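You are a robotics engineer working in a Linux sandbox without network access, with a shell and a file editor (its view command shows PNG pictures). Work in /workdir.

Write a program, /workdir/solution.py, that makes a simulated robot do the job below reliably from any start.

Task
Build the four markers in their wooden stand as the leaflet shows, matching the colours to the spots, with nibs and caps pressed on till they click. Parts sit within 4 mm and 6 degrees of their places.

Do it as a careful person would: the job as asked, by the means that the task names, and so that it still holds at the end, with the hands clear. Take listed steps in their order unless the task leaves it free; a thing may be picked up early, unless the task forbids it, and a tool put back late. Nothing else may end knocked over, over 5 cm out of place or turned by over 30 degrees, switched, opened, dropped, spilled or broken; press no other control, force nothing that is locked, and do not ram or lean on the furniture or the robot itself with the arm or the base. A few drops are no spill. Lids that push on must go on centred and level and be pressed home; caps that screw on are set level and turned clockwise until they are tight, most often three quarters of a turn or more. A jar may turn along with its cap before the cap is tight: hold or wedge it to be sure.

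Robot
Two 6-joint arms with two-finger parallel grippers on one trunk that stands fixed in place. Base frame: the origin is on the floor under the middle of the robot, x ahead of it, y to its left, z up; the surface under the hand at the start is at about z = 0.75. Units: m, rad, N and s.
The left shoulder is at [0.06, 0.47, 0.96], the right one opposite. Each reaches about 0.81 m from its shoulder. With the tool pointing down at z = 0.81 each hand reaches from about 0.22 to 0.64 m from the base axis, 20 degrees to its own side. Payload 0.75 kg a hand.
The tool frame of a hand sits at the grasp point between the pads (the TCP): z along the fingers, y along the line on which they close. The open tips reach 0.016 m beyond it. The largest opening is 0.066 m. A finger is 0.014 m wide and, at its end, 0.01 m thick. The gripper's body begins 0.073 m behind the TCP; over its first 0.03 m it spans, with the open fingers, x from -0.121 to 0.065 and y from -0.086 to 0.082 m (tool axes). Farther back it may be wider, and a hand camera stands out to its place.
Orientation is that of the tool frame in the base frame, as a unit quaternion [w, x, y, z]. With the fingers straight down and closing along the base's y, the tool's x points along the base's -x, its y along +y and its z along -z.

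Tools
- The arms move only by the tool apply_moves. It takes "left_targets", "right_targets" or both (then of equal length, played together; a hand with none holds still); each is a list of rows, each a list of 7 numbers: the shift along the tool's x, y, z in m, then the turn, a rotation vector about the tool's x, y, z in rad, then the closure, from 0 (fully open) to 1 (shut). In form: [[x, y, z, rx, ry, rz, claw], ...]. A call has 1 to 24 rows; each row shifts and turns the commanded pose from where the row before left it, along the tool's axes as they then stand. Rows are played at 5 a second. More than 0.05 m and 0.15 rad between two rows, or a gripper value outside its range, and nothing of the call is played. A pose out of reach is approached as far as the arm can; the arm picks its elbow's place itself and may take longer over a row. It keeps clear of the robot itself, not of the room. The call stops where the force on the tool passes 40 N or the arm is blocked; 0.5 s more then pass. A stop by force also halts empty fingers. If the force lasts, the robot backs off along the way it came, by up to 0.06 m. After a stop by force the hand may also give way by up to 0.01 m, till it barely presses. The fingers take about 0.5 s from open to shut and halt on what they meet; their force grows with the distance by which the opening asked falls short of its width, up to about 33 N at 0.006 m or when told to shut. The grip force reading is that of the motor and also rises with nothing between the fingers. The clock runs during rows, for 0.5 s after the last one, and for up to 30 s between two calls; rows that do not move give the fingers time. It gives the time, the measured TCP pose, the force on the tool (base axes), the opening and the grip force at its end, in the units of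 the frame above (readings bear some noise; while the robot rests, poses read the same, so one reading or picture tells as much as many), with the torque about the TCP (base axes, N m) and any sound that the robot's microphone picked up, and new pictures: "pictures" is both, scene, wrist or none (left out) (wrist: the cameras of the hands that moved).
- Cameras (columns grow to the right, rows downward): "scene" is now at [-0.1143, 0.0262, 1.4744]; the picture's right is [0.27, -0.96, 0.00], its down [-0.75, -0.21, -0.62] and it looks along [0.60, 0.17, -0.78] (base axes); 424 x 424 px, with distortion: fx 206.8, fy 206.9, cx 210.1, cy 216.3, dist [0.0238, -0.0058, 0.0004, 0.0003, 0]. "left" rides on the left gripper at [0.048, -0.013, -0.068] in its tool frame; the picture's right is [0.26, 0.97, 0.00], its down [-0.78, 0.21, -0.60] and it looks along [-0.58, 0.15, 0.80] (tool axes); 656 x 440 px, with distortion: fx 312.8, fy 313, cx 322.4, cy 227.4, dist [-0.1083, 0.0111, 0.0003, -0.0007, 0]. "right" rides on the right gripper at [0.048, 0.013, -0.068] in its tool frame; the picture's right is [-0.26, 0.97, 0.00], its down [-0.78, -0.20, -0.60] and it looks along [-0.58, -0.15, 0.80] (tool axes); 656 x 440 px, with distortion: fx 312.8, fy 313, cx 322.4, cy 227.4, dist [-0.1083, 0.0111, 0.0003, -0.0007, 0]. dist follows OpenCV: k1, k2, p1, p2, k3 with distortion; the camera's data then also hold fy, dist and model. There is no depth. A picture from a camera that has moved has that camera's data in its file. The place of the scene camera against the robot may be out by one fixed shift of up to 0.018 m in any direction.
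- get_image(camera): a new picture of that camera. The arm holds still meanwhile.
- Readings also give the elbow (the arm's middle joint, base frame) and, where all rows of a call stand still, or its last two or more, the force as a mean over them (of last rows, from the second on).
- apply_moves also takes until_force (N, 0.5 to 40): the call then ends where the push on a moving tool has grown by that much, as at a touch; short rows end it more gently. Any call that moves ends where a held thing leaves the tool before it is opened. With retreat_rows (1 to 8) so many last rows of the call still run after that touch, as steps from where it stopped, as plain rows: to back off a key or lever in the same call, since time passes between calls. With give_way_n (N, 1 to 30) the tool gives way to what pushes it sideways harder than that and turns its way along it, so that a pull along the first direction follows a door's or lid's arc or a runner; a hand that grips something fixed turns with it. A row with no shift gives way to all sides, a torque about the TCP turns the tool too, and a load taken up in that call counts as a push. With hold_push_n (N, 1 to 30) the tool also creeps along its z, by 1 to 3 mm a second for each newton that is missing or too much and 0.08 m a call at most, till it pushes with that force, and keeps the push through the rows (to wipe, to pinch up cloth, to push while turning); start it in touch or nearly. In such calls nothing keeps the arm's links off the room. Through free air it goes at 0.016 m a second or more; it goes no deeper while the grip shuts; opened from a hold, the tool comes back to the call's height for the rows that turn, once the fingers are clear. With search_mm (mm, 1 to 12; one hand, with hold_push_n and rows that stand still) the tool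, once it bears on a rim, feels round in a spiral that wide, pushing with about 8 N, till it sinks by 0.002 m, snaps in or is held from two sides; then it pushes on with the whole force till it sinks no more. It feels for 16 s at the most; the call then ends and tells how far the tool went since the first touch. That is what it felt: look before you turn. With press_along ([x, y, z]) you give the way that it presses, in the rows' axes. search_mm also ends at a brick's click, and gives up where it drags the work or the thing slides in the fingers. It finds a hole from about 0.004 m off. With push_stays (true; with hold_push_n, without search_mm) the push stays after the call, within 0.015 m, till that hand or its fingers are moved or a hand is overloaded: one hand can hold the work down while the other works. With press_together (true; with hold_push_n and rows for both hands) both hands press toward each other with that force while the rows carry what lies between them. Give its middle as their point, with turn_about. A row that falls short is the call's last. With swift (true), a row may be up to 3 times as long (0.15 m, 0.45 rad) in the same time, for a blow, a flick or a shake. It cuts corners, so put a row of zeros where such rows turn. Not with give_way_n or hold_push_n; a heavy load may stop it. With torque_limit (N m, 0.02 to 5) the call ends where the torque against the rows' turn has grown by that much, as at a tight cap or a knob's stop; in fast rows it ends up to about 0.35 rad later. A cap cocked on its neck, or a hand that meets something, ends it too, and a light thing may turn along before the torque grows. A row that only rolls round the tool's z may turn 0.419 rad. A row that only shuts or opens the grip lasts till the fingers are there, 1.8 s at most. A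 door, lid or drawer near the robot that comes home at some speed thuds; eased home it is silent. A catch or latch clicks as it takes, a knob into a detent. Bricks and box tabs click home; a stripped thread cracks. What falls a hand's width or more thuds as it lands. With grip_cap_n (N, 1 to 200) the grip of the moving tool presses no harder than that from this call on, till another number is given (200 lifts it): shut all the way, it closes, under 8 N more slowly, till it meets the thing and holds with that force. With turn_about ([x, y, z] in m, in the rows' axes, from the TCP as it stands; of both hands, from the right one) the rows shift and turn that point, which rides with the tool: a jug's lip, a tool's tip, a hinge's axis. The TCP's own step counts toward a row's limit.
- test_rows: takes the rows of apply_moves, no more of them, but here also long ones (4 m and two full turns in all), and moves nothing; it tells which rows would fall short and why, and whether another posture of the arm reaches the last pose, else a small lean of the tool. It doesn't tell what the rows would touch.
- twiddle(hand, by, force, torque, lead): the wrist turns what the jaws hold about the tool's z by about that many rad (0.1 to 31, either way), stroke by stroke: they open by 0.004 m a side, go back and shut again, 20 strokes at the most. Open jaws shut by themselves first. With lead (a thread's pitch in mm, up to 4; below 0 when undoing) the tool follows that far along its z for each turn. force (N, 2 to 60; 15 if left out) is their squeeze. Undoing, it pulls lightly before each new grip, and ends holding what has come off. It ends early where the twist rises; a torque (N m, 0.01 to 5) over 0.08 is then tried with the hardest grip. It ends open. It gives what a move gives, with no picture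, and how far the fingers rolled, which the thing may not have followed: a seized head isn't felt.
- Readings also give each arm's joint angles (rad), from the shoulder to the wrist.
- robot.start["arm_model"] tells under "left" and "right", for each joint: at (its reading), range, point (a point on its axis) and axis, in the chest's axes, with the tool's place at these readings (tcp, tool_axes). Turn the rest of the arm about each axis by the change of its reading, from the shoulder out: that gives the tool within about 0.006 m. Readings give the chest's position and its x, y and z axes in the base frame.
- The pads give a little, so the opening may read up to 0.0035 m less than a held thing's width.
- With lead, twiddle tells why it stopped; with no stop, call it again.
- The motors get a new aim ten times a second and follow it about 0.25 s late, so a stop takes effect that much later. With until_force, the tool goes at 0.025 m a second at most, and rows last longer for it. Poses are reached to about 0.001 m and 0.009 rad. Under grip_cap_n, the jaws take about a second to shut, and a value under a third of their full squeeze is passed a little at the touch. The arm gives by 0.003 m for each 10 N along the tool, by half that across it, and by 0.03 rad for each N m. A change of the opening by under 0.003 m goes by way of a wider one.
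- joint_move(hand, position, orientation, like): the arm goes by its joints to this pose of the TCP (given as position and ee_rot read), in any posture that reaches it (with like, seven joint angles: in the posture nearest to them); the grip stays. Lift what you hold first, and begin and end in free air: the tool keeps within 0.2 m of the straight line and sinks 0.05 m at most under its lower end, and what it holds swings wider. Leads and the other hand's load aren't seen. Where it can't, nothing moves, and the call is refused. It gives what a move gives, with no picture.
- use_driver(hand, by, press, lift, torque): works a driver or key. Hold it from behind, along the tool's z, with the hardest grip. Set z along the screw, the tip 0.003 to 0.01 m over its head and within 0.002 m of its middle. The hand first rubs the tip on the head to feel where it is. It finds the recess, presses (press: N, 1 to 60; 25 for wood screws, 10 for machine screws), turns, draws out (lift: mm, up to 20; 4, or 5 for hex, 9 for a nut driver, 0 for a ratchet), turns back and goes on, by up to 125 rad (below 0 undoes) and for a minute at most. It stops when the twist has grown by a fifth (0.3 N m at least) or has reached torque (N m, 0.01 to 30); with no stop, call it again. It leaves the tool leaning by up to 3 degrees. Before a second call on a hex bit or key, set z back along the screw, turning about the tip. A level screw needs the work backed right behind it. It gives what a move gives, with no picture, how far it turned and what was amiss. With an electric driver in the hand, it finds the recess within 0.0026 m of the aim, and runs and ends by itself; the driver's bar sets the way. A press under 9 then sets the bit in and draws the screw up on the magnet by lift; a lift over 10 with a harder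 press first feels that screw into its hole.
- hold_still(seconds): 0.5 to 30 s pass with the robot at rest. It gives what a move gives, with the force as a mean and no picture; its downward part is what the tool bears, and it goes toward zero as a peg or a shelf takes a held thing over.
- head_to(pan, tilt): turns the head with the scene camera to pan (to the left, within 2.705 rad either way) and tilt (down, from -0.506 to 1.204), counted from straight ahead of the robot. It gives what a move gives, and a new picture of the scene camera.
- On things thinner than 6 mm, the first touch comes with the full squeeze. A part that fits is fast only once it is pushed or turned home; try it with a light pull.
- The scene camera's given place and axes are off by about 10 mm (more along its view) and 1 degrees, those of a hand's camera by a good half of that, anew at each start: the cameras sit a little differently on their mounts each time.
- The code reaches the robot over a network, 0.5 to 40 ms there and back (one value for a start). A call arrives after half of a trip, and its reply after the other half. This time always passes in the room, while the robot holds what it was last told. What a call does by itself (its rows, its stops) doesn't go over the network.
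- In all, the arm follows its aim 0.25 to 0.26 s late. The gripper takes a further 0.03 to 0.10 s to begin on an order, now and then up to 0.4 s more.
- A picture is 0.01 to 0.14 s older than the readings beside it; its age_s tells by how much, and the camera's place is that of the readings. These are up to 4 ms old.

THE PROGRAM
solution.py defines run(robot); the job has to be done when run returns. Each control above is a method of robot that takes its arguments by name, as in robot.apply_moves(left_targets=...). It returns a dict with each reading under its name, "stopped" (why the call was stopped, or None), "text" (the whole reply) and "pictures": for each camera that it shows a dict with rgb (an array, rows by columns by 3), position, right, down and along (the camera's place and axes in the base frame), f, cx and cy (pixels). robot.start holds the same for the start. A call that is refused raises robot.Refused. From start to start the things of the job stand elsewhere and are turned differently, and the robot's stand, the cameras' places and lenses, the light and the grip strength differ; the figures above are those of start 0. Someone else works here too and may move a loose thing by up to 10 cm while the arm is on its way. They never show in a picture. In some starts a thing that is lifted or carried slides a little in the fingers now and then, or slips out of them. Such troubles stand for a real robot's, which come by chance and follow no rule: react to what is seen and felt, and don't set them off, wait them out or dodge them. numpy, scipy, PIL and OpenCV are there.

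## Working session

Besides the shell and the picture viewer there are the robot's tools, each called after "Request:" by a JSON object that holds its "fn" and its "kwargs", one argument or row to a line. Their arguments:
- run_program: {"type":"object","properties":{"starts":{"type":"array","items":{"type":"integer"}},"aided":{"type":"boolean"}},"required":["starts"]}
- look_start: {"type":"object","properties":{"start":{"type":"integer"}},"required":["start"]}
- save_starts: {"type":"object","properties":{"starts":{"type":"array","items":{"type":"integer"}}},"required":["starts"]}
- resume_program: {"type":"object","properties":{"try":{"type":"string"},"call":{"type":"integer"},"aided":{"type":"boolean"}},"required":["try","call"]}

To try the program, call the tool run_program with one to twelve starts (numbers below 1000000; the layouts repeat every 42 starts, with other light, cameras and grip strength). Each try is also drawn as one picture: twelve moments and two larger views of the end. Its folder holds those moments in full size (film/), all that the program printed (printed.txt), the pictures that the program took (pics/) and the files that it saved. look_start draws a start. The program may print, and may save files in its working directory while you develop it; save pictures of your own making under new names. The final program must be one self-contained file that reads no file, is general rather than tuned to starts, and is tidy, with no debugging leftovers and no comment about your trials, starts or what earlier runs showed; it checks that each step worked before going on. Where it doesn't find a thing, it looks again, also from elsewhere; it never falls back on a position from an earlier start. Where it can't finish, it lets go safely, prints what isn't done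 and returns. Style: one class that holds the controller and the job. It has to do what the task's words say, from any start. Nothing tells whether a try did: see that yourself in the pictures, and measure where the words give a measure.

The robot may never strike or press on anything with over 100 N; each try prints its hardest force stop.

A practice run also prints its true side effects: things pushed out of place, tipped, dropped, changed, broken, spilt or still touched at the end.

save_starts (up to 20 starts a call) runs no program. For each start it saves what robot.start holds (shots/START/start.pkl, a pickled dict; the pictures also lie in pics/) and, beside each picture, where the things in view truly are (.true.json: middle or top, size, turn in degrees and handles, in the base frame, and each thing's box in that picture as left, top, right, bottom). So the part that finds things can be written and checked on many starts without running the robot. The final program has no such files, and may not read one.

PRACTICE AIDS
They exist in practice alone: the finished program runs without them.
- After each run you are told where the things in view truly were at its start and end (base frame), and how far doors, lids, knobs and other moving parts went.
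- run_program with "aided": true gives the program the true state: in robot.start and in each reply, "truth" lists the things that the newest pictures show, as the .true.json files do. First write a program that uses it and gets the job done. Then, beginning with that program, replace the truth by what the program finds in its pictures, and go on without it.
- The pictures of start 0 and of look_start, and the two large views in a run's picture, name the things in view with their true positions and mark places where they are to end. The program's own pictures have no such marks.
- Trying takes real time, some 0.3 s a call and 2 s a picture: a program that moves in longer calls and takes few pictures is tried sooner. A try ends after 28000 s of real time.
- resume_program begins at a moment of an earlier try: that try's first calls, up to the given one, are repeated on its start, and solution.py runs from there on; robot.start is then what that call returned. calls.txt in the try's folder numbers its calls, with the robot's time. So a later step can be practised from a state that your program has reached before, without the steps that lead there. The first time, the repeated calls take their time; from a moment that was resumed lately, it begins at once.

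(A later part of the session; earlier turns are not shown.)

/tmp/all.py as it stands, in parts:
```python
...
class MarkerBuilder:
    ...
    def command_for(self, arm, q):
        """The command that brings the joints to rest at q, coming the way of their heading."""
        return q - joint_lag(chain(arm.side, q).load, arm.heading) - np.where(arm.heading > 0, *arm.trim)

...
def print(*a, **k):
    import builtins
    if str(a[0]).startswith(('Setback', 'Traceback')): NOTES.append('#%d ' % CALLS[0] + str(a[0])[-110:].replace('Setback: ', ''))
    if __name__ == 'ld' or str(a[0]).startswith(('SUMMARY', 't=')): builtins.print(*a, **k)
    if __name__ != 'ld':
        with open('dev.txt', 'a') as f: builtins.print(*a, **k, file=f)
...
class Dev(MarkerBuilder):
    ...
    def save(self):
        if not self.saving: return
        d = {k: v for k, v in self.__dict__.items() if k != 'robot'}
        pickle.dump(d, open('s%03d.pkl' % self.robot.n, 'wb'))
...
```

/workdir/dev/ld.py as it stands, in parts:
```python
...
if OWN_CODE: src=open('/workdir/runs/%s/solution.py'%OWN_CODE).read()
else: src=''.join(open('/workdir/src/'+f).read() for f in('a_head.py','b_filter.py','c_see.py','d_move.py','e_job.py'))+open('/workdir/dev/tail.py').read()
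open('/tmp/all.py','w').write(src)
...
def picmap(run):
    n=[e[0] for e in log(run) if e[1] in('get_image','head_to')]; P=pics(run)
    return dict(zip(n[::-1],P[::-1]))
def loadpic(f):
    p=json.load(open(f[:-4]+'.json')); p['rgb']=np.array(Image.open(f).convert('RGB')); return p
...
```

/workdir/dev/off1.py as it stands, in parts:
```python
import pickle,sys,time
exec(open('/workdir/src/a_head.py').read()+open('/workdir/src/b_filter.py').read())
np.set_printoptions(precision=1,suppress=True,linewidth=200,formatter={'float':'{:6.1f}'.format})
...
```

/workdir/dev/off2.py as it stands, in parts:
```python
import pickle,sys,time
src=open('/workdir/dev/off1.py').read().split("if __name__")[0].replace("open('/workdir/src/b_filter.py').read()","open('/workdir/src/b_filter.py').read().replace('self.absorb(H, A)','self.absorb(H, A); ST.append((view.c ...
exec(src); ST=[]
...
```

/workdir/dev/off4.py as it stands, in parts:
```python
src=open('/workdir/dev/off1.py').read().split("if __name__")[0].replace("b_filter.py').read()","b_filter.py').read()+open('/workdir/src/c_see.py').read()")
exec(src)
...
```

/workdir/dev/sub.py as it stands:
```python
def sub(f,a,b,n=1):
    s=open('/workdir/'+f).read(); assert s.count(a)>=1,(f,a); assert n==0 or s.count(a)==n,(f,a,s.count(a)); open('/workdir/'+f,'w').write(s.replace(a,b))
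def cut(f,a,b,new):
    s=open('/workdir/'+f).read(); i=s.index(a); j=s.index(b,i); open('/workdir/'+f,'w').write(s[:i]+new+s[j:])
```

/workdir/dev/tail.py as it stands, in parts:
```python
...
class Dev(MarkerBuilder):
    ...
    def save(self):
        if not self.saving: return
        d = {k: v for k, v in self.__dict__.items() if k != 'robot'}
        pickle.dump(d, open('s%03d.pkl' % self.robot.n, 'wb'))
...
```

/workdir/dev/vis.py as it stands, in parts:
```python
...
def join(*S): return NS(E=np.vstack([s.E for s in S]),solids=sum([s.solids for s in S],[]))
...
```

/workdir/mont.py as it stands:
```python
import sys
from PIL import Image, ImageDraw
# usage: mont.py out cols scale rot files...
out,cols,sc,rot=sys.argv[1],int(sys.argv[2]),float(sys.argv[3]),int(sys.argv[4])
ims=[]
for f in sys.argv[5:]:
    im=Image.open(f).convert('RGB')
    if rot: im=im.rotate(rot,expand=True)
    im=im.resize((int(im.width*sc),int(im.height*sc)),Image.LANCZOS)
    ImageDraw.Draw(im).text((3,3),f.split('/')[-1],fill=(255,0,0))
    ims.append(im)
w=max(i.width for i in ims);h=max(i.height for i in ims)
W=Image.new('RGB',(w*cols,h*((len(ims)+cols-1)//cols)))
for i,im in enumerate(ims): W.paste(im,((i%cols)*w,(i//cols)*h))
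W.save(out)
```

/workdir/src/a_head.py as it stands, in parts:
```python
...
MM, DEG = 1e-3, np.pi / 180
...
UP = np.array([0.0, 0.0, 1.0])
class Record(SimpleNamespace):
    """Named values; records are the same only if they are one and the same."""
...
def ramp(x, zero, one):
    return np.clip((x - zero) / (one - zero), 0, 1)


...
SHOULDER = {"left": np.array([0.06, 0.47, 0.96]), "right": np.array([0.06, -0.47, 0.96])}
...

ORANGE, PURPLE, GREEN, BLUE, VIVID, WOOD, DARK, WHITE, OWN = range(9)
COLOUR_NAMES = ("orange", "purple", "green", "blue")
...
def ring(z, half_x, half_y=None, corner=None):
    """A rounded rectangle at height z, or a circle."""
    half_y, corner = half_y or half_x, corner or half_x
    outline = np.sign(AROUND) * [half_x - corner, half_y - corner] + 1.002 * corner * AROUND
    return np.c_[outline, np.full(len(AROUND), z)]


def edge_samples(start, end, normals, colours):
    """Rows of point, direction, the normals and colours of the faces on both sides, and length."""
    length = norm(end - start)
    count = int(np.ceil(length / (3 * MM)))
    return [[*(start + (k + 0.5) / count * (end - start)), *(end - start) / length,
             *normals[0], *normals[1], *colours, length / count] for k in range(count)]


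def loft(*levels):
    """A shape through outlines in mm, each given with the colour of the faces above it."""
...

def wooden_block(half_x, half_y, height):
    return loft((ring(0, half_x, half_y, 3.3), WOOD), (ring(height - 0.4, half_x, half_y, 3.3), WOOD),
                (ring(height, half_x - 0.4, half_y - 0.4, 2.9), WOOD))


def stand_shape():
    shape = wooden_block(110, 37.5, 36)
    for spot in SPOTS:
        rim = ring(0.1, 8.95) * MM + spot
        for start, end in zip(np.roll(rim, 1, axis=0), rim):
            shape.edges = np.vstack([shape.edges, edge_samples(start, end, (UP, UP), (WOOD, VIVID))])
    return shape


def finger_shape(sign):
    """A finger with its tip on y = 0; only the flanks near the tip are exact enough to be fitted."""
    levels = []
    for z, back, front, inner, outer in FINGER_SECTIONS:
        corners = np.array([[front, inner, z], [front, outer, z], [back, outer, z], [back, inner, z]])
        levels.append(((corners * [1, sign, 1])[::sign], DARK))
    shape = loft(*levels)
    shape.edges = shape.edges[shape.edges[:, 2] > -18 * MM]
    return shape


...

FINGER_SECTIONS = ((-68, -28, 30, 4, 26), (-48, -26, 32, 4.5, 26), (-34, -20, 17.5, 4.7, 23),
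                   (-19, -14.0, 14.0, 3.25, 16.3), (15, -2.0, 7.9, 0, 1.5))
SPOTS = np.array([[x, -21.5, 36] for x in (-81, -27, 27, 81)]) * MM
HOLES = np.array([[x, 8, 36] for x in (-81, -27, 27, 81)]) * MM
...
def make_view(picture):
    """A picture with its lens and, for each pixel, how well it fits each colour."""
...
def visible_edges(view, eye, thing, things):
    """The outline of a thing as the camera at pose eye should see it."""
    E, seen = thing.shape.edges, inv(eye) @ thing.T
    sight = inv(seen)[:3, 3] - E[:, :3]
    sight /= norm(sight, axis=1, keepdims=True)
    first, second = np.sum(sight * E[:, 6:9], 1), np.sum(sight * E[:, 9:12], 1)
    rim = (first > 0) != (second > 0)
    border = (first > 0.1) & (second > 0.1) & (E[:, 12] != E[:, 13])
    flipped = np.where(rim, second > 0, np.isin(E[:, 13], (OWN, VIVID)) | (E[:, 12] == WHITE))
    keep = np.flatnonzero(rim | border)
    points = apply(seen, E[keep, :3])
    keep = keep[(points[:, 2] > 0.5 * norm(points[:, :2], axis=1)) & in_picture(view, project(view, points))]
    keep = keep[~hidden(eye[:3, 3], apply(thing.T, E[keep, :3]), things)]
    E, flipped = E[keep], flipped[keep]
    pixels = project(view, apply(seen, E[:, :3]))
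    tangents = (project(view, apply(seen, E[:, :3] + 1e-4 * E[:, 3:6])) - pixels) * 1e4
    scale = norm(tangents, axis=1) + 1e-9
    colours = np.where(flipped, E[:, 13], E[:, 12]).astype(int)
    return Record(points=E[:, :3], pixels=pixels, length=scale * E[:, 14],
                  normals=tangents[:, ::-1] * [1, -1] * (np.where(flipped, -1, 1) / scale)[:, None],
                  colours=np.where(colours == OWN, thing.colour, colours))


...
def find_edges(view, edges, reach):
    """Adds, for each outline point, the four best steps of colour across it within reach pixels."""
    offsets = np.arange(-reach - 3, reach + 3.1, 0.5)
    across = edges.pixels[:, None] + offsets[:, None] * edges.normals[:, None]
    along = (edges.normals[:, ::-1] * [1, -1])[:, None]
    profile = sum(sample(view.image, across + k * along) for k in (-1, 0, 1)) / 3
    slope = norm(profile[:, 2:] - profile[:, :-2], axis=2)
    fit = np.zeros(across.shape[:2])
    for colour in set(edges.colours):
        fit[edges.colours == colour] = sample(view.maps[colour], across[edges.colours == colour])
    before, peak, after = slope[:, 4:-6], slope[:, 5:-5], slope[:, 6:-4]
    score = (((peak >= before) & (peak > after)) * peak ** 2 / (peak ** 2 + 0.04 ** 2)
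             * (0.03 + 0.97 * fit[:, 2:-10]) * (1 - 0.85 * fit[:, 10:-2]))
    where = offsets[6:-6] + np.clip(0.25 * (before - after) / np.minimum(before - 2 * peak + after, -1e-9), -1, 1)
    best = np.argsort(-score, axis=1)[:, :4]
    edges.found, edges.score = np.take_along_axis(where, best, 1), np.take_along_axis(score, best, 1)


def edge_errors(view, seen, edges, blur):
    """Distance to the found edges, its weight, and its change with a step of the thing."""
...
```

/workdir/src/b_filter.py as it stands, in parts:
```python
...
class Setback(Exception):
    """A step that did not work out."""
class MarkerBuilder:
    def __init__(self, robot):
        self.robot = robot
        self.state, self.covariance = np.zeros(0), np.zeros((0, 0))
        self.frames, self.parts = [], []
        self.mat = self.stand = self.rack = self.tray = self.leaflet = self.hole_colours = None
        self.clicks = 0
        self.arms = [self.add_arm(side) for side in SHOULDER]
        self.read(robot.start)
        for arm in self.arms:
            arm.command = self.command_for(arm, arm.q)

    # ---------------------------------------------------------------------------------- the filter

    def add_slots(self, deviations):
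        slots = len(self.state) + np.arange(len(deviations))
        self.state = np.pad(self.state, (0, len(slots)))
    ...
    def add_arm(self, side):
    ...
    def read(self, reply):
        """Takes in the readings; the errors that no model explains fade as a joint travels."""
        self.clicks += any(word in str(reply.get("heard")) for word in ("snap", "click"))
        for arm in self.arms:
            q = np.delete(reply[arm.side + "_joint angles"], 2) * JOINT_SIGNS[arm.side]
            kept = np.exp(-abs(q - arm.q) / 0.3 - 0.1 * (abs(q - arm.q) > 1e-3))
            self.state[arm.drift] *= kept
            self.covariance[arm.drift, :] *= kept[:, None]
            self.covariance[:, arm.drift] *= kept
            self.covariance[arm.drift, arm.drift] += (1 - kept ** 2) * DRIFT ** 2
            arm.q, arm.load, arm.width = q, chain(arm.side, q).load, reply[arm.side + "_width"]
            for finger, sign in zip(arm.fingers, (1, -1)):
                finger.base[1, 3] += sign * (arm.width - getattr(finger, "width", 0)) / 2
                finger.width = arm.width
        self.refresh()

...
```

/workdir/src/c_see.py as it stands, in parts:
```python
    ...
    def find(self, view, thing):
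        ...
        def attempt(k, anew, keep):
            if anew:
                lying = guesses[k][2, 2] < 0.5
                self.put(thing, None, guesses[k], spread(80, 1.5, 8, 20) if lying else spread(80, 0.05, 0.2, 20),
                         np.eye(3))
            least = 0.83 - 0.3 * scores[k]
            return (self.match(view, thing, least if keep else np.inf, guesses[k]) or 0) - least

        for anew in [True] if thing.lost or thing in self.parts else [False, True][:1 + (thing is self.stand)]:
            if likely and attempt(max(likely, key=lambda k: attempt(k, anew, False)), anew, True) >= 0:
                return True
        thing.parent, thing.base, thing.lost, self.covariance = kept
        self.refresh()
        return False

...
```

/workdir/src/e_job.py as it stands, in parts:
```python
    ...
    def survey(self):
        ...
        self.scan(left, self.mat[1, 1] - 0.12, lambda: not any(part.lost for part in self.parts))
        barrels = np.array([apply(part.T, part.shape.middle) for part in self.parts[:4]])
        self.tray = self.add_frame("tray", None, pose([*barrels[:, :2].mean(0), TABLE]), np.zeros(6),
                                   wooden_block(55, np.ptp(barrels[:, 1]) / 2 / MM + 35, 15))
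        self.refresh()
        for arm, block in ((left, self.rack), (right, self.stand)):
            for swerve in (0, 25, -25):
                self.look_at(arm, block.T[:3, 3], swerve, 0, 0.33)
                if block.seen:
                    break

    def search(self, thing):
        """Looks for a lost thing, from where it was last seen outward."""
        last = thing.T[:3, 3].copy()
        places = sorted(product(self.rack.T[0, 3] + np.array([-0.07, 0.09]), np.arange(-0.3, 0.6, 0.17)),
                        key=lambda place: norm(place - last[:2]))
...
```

```bash
cd /workdir/dev; rm -f /tmp/o*.jpg; O=1 V=3 python rs.py 021_start1 | grep -v "match ..\(cap\|cart\|barr\)\|match nib\|match ca" | cut -c1-150; cd ..; python mont.py /tmp/m.png 2 0.7 0 /tmp/o010.jpg /tmp/o024.jpg /tmp/o038.jpg /tmp/o046.jpg
```

```text
      match rack least inf True 0.71
      match rack least inf True 0.7
      match rack least inf True 0.7
      match rack least inf True 0.47
      match rack least 0.53 True 0.71
      match stan least inf True 0.45
      match stan least inf True 0.27
      match stan least inf True 0.45
      match stan least inf True 0.27
      match stan least 0.64 True 0.45
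 #10 look r jump[16.9 0.8 -0.6] RY S? n4 miss ['cap', 'cap', 'cap', 'nib', 'nib']  
      match fing least 0.50 False 0.88
      match fing least 0.50 False 0.85
      match stan least inf True 0.88
      match stan least inf True 0.88
      match stan least inf True 0.66
      match stan least inf True 0.66
      match stan least 0.56 True 0.88
 #16 look l jump[-5.6 -5.3 -2.9] R? SY n0 miss []  stan e[-6.2 -3.0 0.0] z0 t0
      match fing least 0.50 False 0.89
      match fing least 0.50 False 0.86
 #19 look l jump[0.0 0.0 0.0] R? S? n0 miss []  stan e[-1.6 -0.4 0.0] z0 t0
      match rack least 0.50 False 0.74
      match stan least inf True 0.0
      match stan least inf True 0.0
      match stan least inf True 0.0
      match stan least 0.68 True 0.0
      match stan least inf True 0.25
      match stan least inf True 0.24
      match stan least inf True 0.24
      match stan least 0.68 True 0.25
 #24 look r jump[6.6 -1.4 0.5] RY S? n4 miss ['orcap', 'pucap', 'grcap']  stan e[-2.3 -1.7 -0.0] z0 t0
      match stan least 0.50 False 0.89
 #30 look l jump[-0.0 -0.1 0.2] R? SY n0 miss []  stan e[-2.1 -2.2 -0.0] z0 t0
 #33 look l jump[1.3 -0.4 0.4] R? S? n4 miss []  stan e[-0.9 -5.3 -0.0] z0 t0
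      match rack least 0.50 False 0.77
      match stan least inf True 0.0
      match stan least inf True 0.0
      match stan least inf True 0.0
      match stan least 0.58 True 0.0
      match stan least inf True 0.86
      match stan least inf True 0.86
      match stan least inf True 0.86
      match stan least 0.58 True 0.86
 #38 look r jump[-0.8 -0.2 2.4] RY SY n12 miss []  stan e[53.0 -20.6 -0.0] z0 t0
      match rack least 0.50 False 0.46
      match stan least 0.50 False 0.35
      match stan least 0.62 False 0.66
 #43 look r jump[11.9 -4.5 -0.8] R? SY n11 miss ['blcap']  stan e[59.1 -19.4 -0.0] z0 t0
      match rack least 0.50 False 0.81
      match stan least 0.50 False 0.88
 #46 look r jump[-3.2 2.2 0.0] RY SY n11 miss []  stan e[48.6 -17.8 0.1] z0 t0
      match stan least inf True 0.0
      match stan least inf True 0.0
      match stan least inf True 0.0
      match stan least 0.58 True 0.0
      match stan least inf True 0.88
      match stan least inf True 0.88
      match stan least inf True 0.88
      match stan least 0.58 True 0.88
 #52 look l jump[-0.1 1.1 -0.2] R? SY n4 miss []  stan e[-1.2 -4.5 -0.0] z0 t0
      match stan least 0.50 False 0.88
 #57 look l jump[0.6 -0.1 0.8] R? SY n0 miss []  stan e[-0.5 -2.9 0.0] z0 t0
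      match stan least 0.50 False 0.88
 #61 look l jump[0.4 -1.2 0.3] R? SY n3 miss []  stan e[-0.3 -4.5 -0.0] z0 t0
021_start1 r:R-sopgbH l:S-opgb l:- r:R- l:S- l:- r:RS- r:S- r:RS- l:S- l:S- l:S- cpu 15
     stan e[-0.3 -4.5 -0.0] orbarr e[0.9 -2.4 1.2] pubarr e[0.8 -2.1 2.1] grbarr e[0.6 -2.9 0.9] blbarr e[1.0 -2.6 1.9] orcap e[29.2 -10.2 0.1] sd [6.
```

View /tmp/m.png

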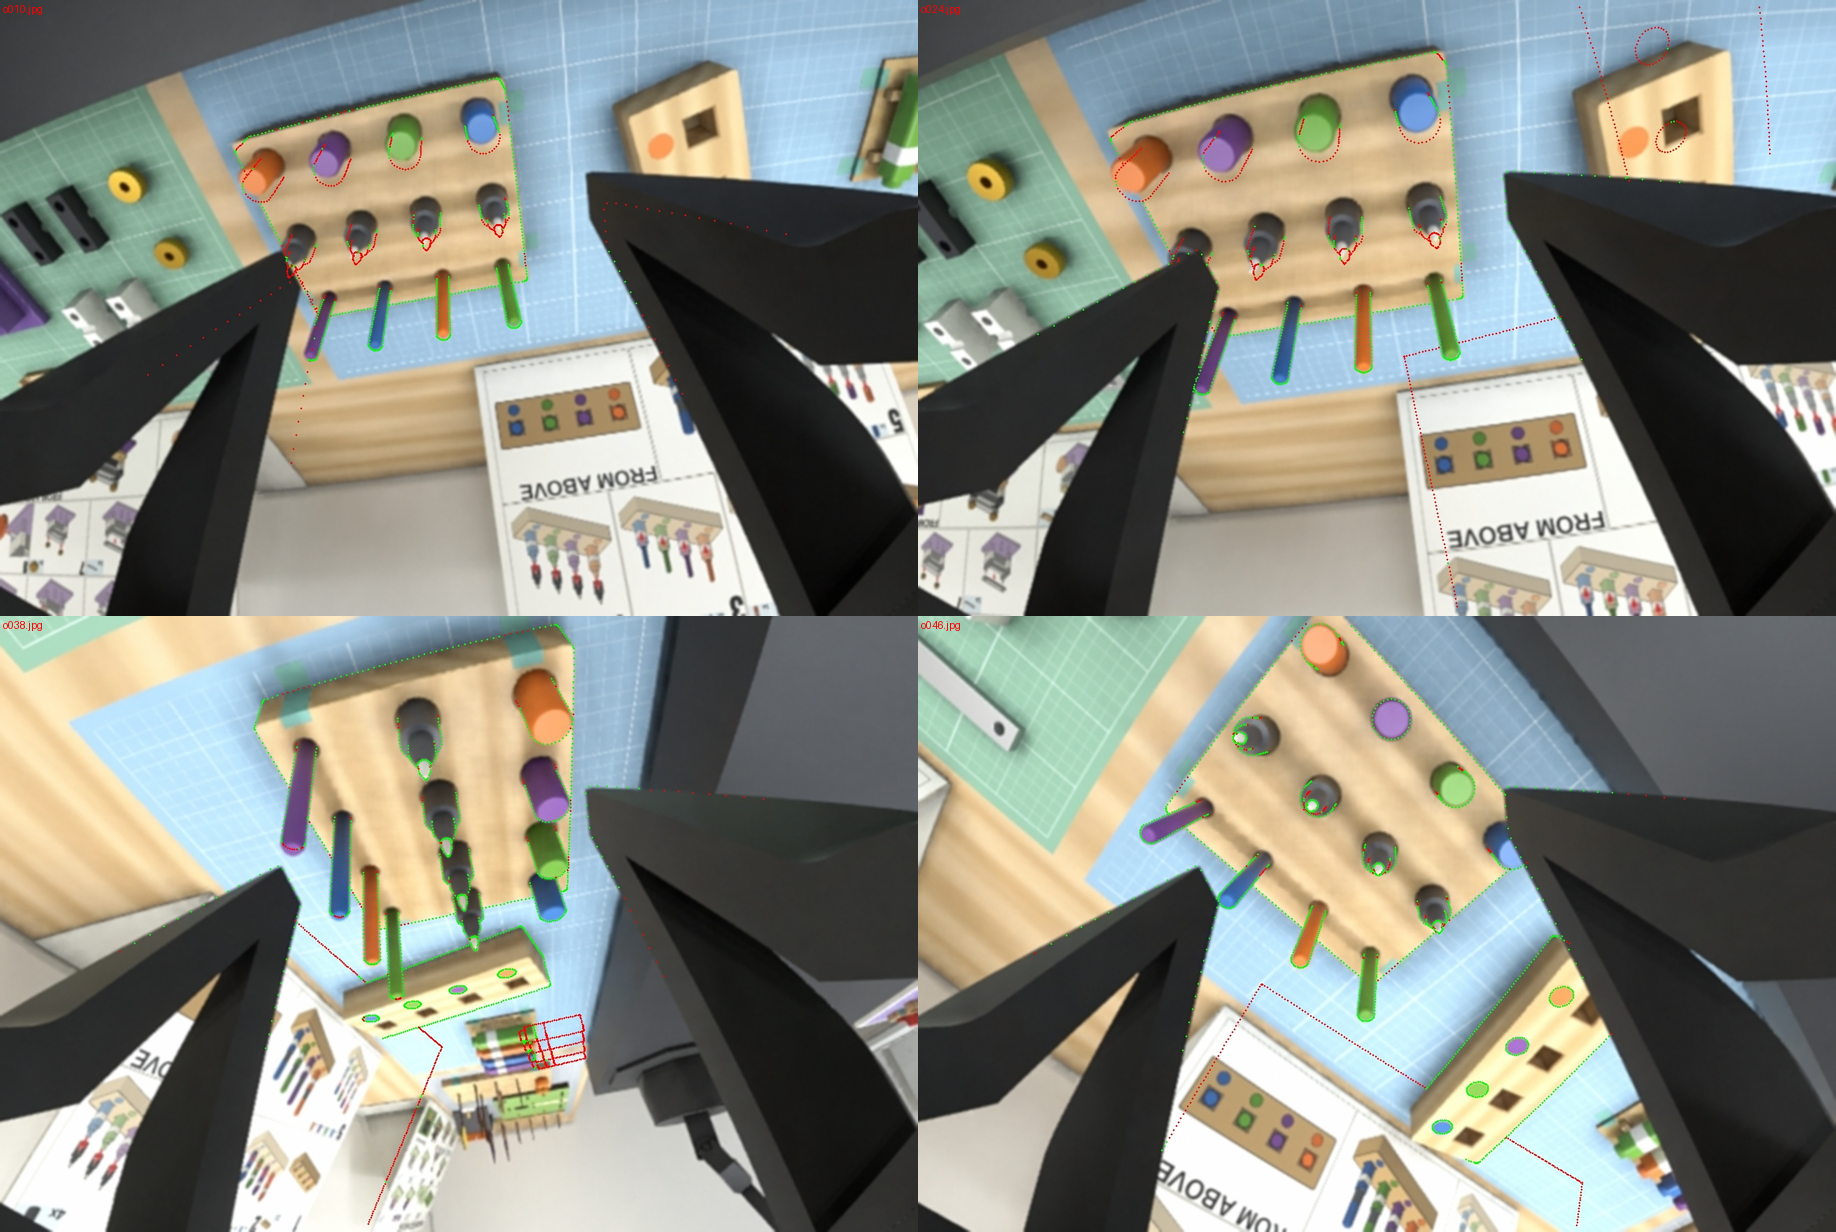

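```bash
cd /workdir; ls runs/021_start1/pics | head -12; f=$(ls runs/021_start1/pics/0*_right.png | sed -n 2p); python - <<E
import cv2,numpy as np
from PIL import Image
im=np.array(Image.open('$f').convert('RGB')).astype(np.float32)/255; im=cv2.GaussianBlur(im,(0,0),.6); h=cv2.cvtColor(im,cv2.COLOR_RGB2HSV)
for x in (200,260,320):
    y0=int(100-(x-170)*0.25)
    print(' '.join('%d/%.2f/%.2f'%tuple(h[y,x]) for y in range(y0-14,y0+6)))
Image.open('$f').crop((150,30,400,180)).resize((1250,750),Image.LANCZOS).save('/tmp/m.png')
E
```

```text
000_left.json
000_left.png
000_right.json
000_right.png
000_scene.json
000_scene.png
007_scene.json
007_scene.png
011_right.json
011_right.png
019_left.json
019_left.png
204/0.28/0.66 204/0.29/0.65 205/0.29/0.64 206/0.29/0.64 206/0.28/0.64 206/0.30/0.60 205/0.30/0.55 206/0.31/0.47 206/0.28/0.39 201/0.21/0.33 187/0.11/0.25 96/0.06/0.23 51/0.16/0.25 41/0.27/0.32 38/0.29/0.52 35/0.28/0.74 34/0.29/0.84 34/0.30/0.85 33/0.31/0.85 33/0.31/0.84
205/0.29/0.67 205/0.29/0.66 205/0.29/0.64 206/0.28/0.63 207/0.27/0.62 207/0.28/0.59 207/0.28/0.54 206/0.27/0.48 203/0.23/0.42 195/0.16/0.31 145/0.07/0.25 62/0.10/0.25 44/0.23/0.27 39/0.31/0.38 37/0.30/0.62 37/0.30/0.78 36/0.31/0.83 36/0.32/0.84 36/0.31/0.85 36/0.31/0.87
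205/0.29/0.67 205/0.30/0.66 204/0.30/0.64 205/0.29/0.63 205/0.28/0.64 205/0.28/0.63 205/0.28/0.60 205/0.28/0.55 205/0.29/0.45 205/0.25/0.36 198/0.16/0.27 139/0.05/0.22 59/0.11/0.23 44/0.23/0.26 39/0.31/0.38 37/0.30/0.61 37/0.31/0.76 36/0.32/0.80 36/0.33/0.81 36/0.33/0.82
```

View /tmp/m.png

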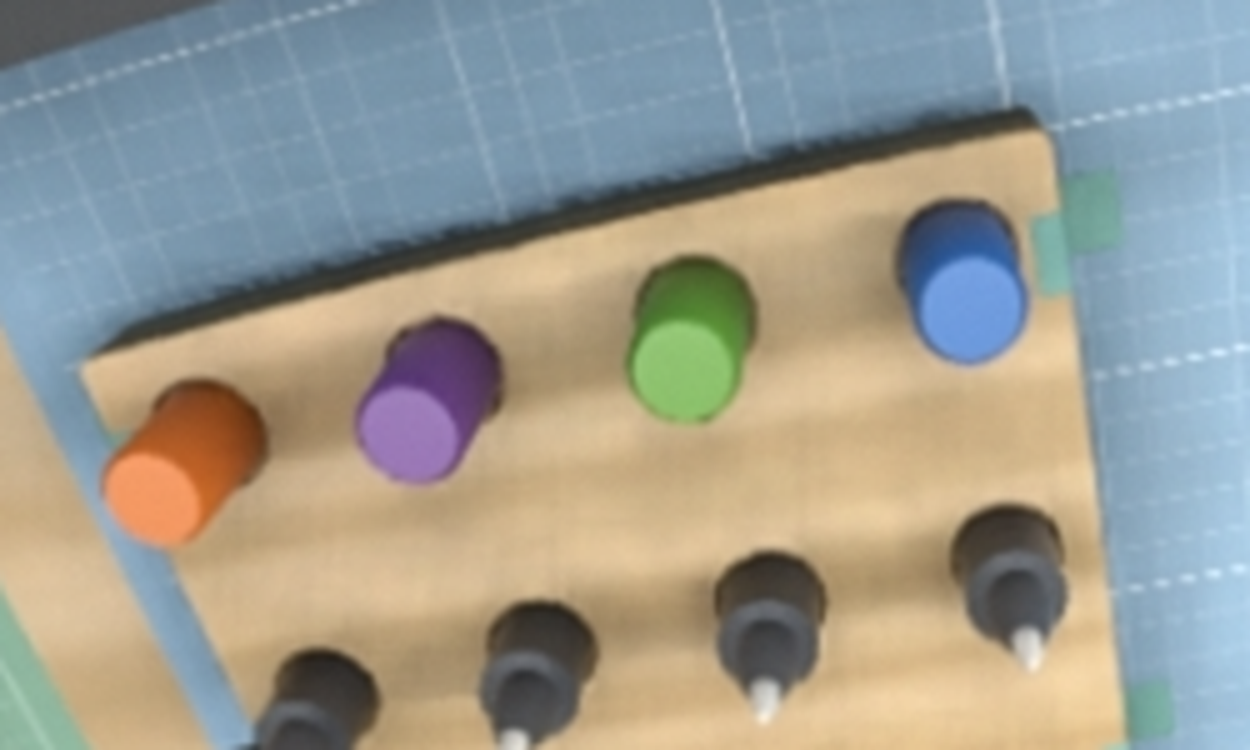

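```bash
cd /workdir; python - <<'E'
import sys; sys.path.insert(0,'dev')
from sub import *
sub('src/a_head.py','ORANGE, PURPLE, GREEN, BLUE, VIVID, WOOD, DARK, WHITE, OWN = range(9)','ORANGE, PURPLE, GREEN, BLUE, VIVID, WOOD, DARK, WHITE, OWN, SHADE = range(10)')
cut('src/a_head.py','def wooden_block(','def finger_shape','''def wooden_block(half_x, half_y, height):
    """Its sides merge with their shadow, so only the outline of its top is fitted."""
    return loft((ring(0, half_x, half_y, 3.3), SHADE), (ring(height - 0.4, half_x, half_y, 3.3), WOOD),
                (ring(height, half_x - 0.4, half_y - 0.4, 2.9), WOOD))


def stand_shape():
    shape = wooden_block(110, 37.5, 36)
    square = np.array([[1, 1, 0], [1, -1, 0], [-1, -1, 0], [-1, 1, 0]]) * HOLE_SIZE * MM
    for places, rim, colours in ((SPOTS, ring(0.1, 8.95) * MM, (WOOD, VIVID)), (HOLES, square, (SHADE, WOOD))):
        for place, (start, end) in product(places, zip(np.roll(rim, 1, axis=0), rim)):
            shape.edges = np.vstack([shape.edges, edge_samples(place + start, place + end, (UP, UP), colours)])
    return shape


''')
sub('src/a_head.py','FINGER_SECTIONS = (','HOLE_SIZE = 10.5\nFINGER_SECTIONS = (')
sub('src/a_head.py','''np.isin(E[:, 13], (OWN, VIVID)) | (E[:, 12] == WHITE))
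    keep = np.flatnonzero(rim | border)
''','''np.isin(E[:, 13], (OWN, VIVID)) | np.isin(E[:, 12], (WHITE, SHADE)))
    colours = np.where(flipped, E[:, 13], E[:, 12]).astype(int)
    keep = np.flatnonzero((rim | border) & (colours != SHADE))
''')
sub('src/a_head.py','''    E, flipped = E[keep], flipped[keep]
''','''    E, flipped, colours = E[keep], flipped[keep], colours[keep]
''')
sub('src/a_head.py','''    colours = np.where(flipped, E[:, 13], E[:, 12]).astype(int)
    return Record(points''','''    return Record(points''')
sub('src/a_head.py','''    score = (((peak >= before) & (peak > after)) * peak ** 2 / (peak ** 2 + 0.04 ** 2)
             * (0.03 + 0.97 * fit[:, 2:-10]) * (1 - 0.85 * fit[:, 10:-2]))
''','''    bright = profile.max(2) + 0.01
    alike = np.where(edges.colours[:, None] == WOOD, ramp(bright[:, 10:-2] / bright[:, 2:-10], 0.75, 0.92), 1)
    score = (((peak >= before) & (peak > after)) * peak ** 2 / (peak ** 2 + 0.04 ** 2)
             * (0.03 + 0.97 * fit[:, 2:-10]) * (1 - 0.85 * fit[:, 10:-2] * alike))
''')
sub('src/c_see.py','''        for anew in [True] if thing.lost or thing in self.parts else [False, True][:1 + (thing is self.stand)]:
''','''        ways = [] if thing.lost or thing in self.parts else [False]
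        for anew in ways + [True] * (not ways or (thing is self.stand and self.calibrated)):
''')
cut('src/b_filter.py','    def __init__(self, robot):','    # ---','''    def __init__(self, robot):
        self.robot, self.reply, self.clicks = robot, robot.start, 0
        self.forget()

    def forget(self):
        """Starts with no knowledge but the last readings."""
        self.state, self.covariance = np.zeros(0), np.zeros((0, 0))
        self.frames, self.parts, self.calibrated = [], [], False
        self.mat = self.stand = self.rack = self.tray = self.leaflet = self.hole_colours = None
        self.arms = [self.add_arm(side) for side in SHOULDER]
        self.read(self.reply)
        for arm in self.arms:
            arm.command = self.command_for(arm, arm.q)

''')
sub('src/b_filter.py','''        self.clicks += any(''','''        self.reply = reply
        self.clicks += any(''')
sub('src/e_job.py','''                if block.seen:
                    break

''','''                if block.seen:
                    break
            else:
                raise Setback(f"the two cameras do not agree on the {block.kind}")
        self.calibrated = True

''')
sub('dev/tail.py',"if k != 'robot'}","if k not in ('robot', 'reply', 'overlay')}")
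E
cat >> dev/rs.py <<'E'
    if os.environ.get('RES'):
        for v in views:
            if norm(v.eye[:3,3]-B.stand.T[:3,3])>.45: continue
            e=visible_edges(v,v.eye,B.stand,[]); 
            if len(e.points)<50: continue
            find_edges(v,e,3); er,w,J=edge_errors(v,inv(v.eye)@B.stand.T,e,1.5); g=norm(J[:,:2],axis=1)
            P=e.points*1000; hole=(abs(P[:,1]-8)<12)&(abs(P[:,0])<95); spot=e.colours==VIVID; out=~hole&~spot
            print('   ',' '.join('%s %.2f (%.2f)'%(n,np.average((er/g*1000)[m],weights=w[m]+1e-9),w[m].mean()) for n,m in (('hole',hole),('spot',spot),('out',out)) if m.any()))
E
cd dev; RES=1 python rs.py 021_start{1,6,38,15,43,51,27,32}
```

```text
021_start1 r:R-sopgbH l:S-opgb l:- r:R- l:S- l:- r:RS- r:RS- r:RS- l:RS- l:RS- l:RS- cpu 11
     stan e[3.8 0.2 -0.0] orbarr e[1.9 1.2 1.7] pubarr e[0.7 1.6 2.5] grbarr e[2.3 0.9 1.6] blbarr e[1.3 1.1 2.3] orcap e[6.1 -0.1 0.1] sd [0.7 0.7]
    hole 0.01 (0.07) spot -0.43 (0.03) out 0.15 (0.08)
    hole -0.16 (0.17) spot 0.34 (0.07) out -0.59 (0.25)
    hole 0.71 (0.13) spot 0.64 (0.04) out -0.28 (0.15)
    hole 0.05 (0.14) spot 0.42 (0.02) out 0.08 (0.06)
    hole -0.31 (0.32) spot 0.10 (0.15) out -0.43 (0.42)
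    hole -0.06 (0.09) spot -0.08 (0.05) out 0.16 (0.05)
    hole -0.07 (0.01) spot -1.56 (0.05) out -2.29 (0.12)
    hole 0.13 (0.81) spot -0.41 (0.84) out -0.42 (0.71)
    hole -0.05 (0.88) spot -0.07 (0.89) out -0.38 (0.87)
    hole -0.03 (0.91) spot -0.04 (0.90) out 0.03 (0.83)
    hole -0.24 (0.90) spot -0.01 (0.90) out -0.11 (0.86)
021_start6 r:R-sopgbH l:RS-opgb l:S-o r:RS-o l:RS-o r:R- r:RS- r:RS- l:RS- l:RS- l:RS- cpu 11
     stan e[-0.1 -0.8 -0.2] orbarr e[3.9 0.6 -8.8] pubarr e[1.5 0.2 -0.7] grbarr e[0.8 -0.7 0.0] blbarr e[1.2 -0.3 0.1] orcap e[-0.9 -0.9 0.2] sd [0.7 0.8]
    hole 0.10 (0.18) spot 0.66 (0.11) out 0.11 (0.09)
    hole 0.73 (0.35) spot -0.29 (0.40) out 0.22 (0.44)
    hole 0.12 (0.39) spot -0.32 (0.21) out -0.61 (0.39)
    hole 0.15 (0.51) spot -0.35 (0.50) out -0.06 (0.44)
    hole -0.13 (0.86) spot -0.25 (0.86) out 0.31 (0.85)
    hole 0.03 (0.52) spot -0.28 (0.56) out -0.14 (0.48)
    hole -0.01 (0.46) spot -0.20 (0.35) out 0.03 (0.42)
    hole -0.07 (0.90) spot -0.17 (0.90) out 0.01 (0.89)
    hole 0.03 (0.90) spot -0.14 (0.90) out 0.23 (0.88)
    hole -0.24 (0.90) spot -0.12 (0.90) out -0.08 (0.90)
021_start38 r:R-sopgbH l:S-opgb l:- r:RS- r:RS- r:RS- l:RS- l:S- l:S- cpu 9
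     stan e[13.0 -7.3 -0.1] orbarr e[14.5 -6.0 0.1] pubarr e[15.2 -5.8 0.3] grbarr e[14.2 -6.7 0.7] blbarr e[14.9 -5.6 0.5] orcap e[11.2 -6.3 0.2] sd [0.9 1.0]
    hole 0.42 (0.34) spot 0.22 (0.26) out -0.21 (0.42)
    hole 0.36 (0.34) spot -0.62 (0.06) out -0.11 (0.32)
    hole 0.39 (0.40) spot -0.21 (0.31) out -0.30 (0.34)
    hole -0.02 (0.38) spot -0.33 (0.39) out -0.21 (0.41)
    hole 0.06 (0.90) spot -0.36 (0.87) out 0.04 (0.85)
    hole 0.07 (0.89) spot -0.21 (0.90) out 0.16 (0.89)
    hole -0.02 (0.90) spot -0.42 (0.90) out -0.03 (0.89)
021_start15 r:R-sopgbH l:-sopgbH l:-sopgbH r:RS-opgb r:RS-opgb r:RS-opgb l:S-opgb l:S-pgb l:RS- cpu 10
     stan e[-0.7 1.4 -0.2] orbarr e[0.5 1.6 0.5] pubarr e[0.7 2.2 -0.4] grbarr e[5.5 4.9 -9.3] blbarr e[1.1 2.3 -0.4] orcap e[-2.3 1.6 0.3] sd [0.7 0.8]
    hole 0.47 (0.20) spot 1.09 (0.07) out -0.81 (0.31)
    hole 0.63 (0.25) spot 0.18 (0.02) out -0.52 (0.52)
    hole 0.16 (0.24) spot -0.29 (0.02) out 0.58 (0.30)
    hole 0.16 (0.23) spot 0.59 (0.20) out -1.77 (0.14)
    hole -0.36 (0.13) spot 0.71 (0.01) out 1.62 (0.06)
    hole 0.03 (0.70) spot -0.01 (0.29) out 0.12 (0.33)
    hole 0.09 (0.89) spot -0.26 (0.89) out 0.24 (0.89)
    hole -0.28 (0.90) spot -0.14 (0.79) out -0.01 (0.82)
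021_start43 r:R-sopgbH l:S-opgb l:- r:RS- r:RS- r:RS- l:RS- l:RS- l:RS- cpu 9
     stan e[4.5 0.9 -0.1] orbarr e[3.2 1.8 0.7] pubarr e[1.7 2.0 2.5] grbarr e[3.3 1.0 0.9] blbarr e[2.4 1.6 1.5] orcap e[6.4 -0.3 0.2] sd [0.8 0.7]
    hole -0.08 (0.15) spot 0.44 (0.04) out -0.11 (0.13)
    hole -0.35 (0.24) spot 0.40 (0.04) out 0.05 (0.70)
    hole 0.21 (0.27) spot -0.02 (0.22) out -0.27 (0.36)
    hole -0.78 (0.21) spot 0.29 (0.11) out 0.60 (0.34)
    hole 0.09 (0.83) spot -0.26 (0.88) out -0.33 (0.73)
    hole 0.04 (0.90) spot -0.11 (0.88) out 0.26 (0.82)
    hole 0.02 (0.90) spot -0.20 (0.89) out 0.18 (0.79)
    hole -0.19 (0.90) spot -0.08 (0.90) out -0.03 (0.90)
021_start51 r:R-sopgbH l:S-opgb l:- r:RS- r:RS- r:RS- l:RS- l:RS- l:RS- cpu 9
     stan e[-2.8 -1.2 -0.1] orbarr e[-2.0 -1.1 2.1] pubarr e[-1.5 -0.3 2.0] grbarr e[-2.2 -0.0 1.1] blbarr e[-1.7 -0.5 2.2] orcap e[-4.3 -1.0 0.2] sd [0.9 0.9]
    hole 0.08 (0.17) spot 0.31 (0.09) out 0.19 (0.32)
    hole -0.40 (0.12) spot 0.20 (0.04) out -0.15 (0.33)
    hole 0.64 (0.12) spot -0.26 (0.02) out -0.14 (0.10)
    hole 0.08 (0.13) spot 0.11 (0.09) out 1.12 (0.19)
    hole 0.12 (0.47) spot -0.05 (0.44) out -0.44 (0.27)
    hole -0.02 (0.90) spot -0.18 (0.87) out 0.12 (0.83)
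    hole -0.04 (0.90) spot -0.12 (0.89) out 0.25 (0.73)
    hole -0.24 (0.90) spot -0.07 (0.90) out -0.14 (0.81)
021_start27 r:R-sopgbH l:S-opgb l:- r:R- r:R- r:R- l:S- l:RS- l:RS- cpu 9
     stan e[5.1 -4.1 0.1] orbarr e[6.1 -3.8 1.3] pubarr e[6.7 -3.4 1.6] grbarr e[6.3 -3.4 0.9] blbarr e[6.7 -3.3 1.5] orcap e[3.3 -2.6 0.1] sd [1.0 1.0]
    hole 0.09 (0.21) spot 0.23 (0.02) out 0.78 (0.17)
    hole -0.19 (0.40) spot 0.78 (0.11) out 0.03 (0.28)
    hole -0.11 (0.25) spot -0.22 (0.06) out -0.45 (0.36)
    hole -2.07 (0.24) spot -0.19 (0.30) out 1.38 (0.25)
    hole -1.77 (0.12) spot -0.09 (0.13) out 2.09 (0.23)
    hole 0.43 (0.65) spot -0.25 (0.76) out -0.00 (0.75)
    hole 0.06 (0.83) spot -0.21 (0.87) out -0.07 (0.80)
    hole -0.23 (0.90) spot -0.11 (0.90) out -0.06 (0.88)
021_start32 r:R-sopgbH l:S-opgb l:- r:RS- r:RS- r:RS- l:RS- l:S- l:RS- cpu 8
     stan e[3.8 0.9 -0.2] orbarr e[3.9 1.3 1.1] pubarr e[4.8 1.2 1.6] grbarr e[3.6 1.1 1.1] blbarr e[4.1 1.1 1.3] orcap e[2.3 1.1 0.3] sd [0.8 0.9]
    hole 0.03 (0.11) spot 0.25 (0.02) out 0.12 (0.08)
    hole 0.39 (0.30) spot -0.55 (0.04) out 0.16 (0.32)
    hole -0.13 (0.26) spot 0.23 (0.15) out -0.01 (0.18)
    hole -0.29 (0.18) spot 0.29 (0.04) out 0.46 (0.15)
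    hole 0.40 (0.29) spot -0.05 (0.31) out -0.09 (0.49)
    hole 0.08 (0.84) spot -0.36 (0.82) out 0.26 (0.75)
    hole 0.01 (0.90) spot -0.31 (0.90) out -0.00 (0.80)
    hole -0.16 (0.90) spot -0.23 (0.84) out -0.10 (0.78)
```

```bash
cd /workdir/dev; rm -f /tmp/o*.jpg; N=4 O=1 V=3 python rs.py 021_start6 | grep "look\|orbarr"; cat > q4.py <<'E'
from ld import *
P=picmap('021_start6'); n=sorted(P)[3]; p=loadpic(P[n]); v=make_view(p)
im=np.hstack([p['rgb'][:260,150:560],(np.dstack([v.maps[0],v.maps[WOOD],v.maps[WHITE]])[:260,150:560]*255).astype(np.uint8)])
Image.fromarray(im).resize((1640,520),Image.LANCZOS).save('/tmp/m.png'); print(P[n])
E
python q4.py
```

```text
 #8 look r jump[3.2 -7.7 6.1] RY S? n12 miss []  
 #14 look l jump[2.9 1.2 1.3] RY SY n8 miss ['blcart']  stan e[-2.4 4.4 -0.0] z0 t0
 #17 look l jump[1.0 -0.5 1.1] R? SY n0 miss []  stan e[2.0 0.1 -0.0] z0 t0
 #22 look r jump[0.2 -0.5 1.1] RY SY n12 miss []  stan e[1.7 -0.1 -0.1] z0 t0
     stan e[1.7 -0.1 -0.1] orbarr e[-510.0 -328.0 -731.0] pubarr e[4.6 0.8 0.7] grbarr e[3.1 0.2 1.1] blbarr e[4.5 1.0 0.1] orcap e[0.9 0.1 0.1] sd [2.0 1.9]
/workdir/runs/021_start6/pics/020_left.png
```

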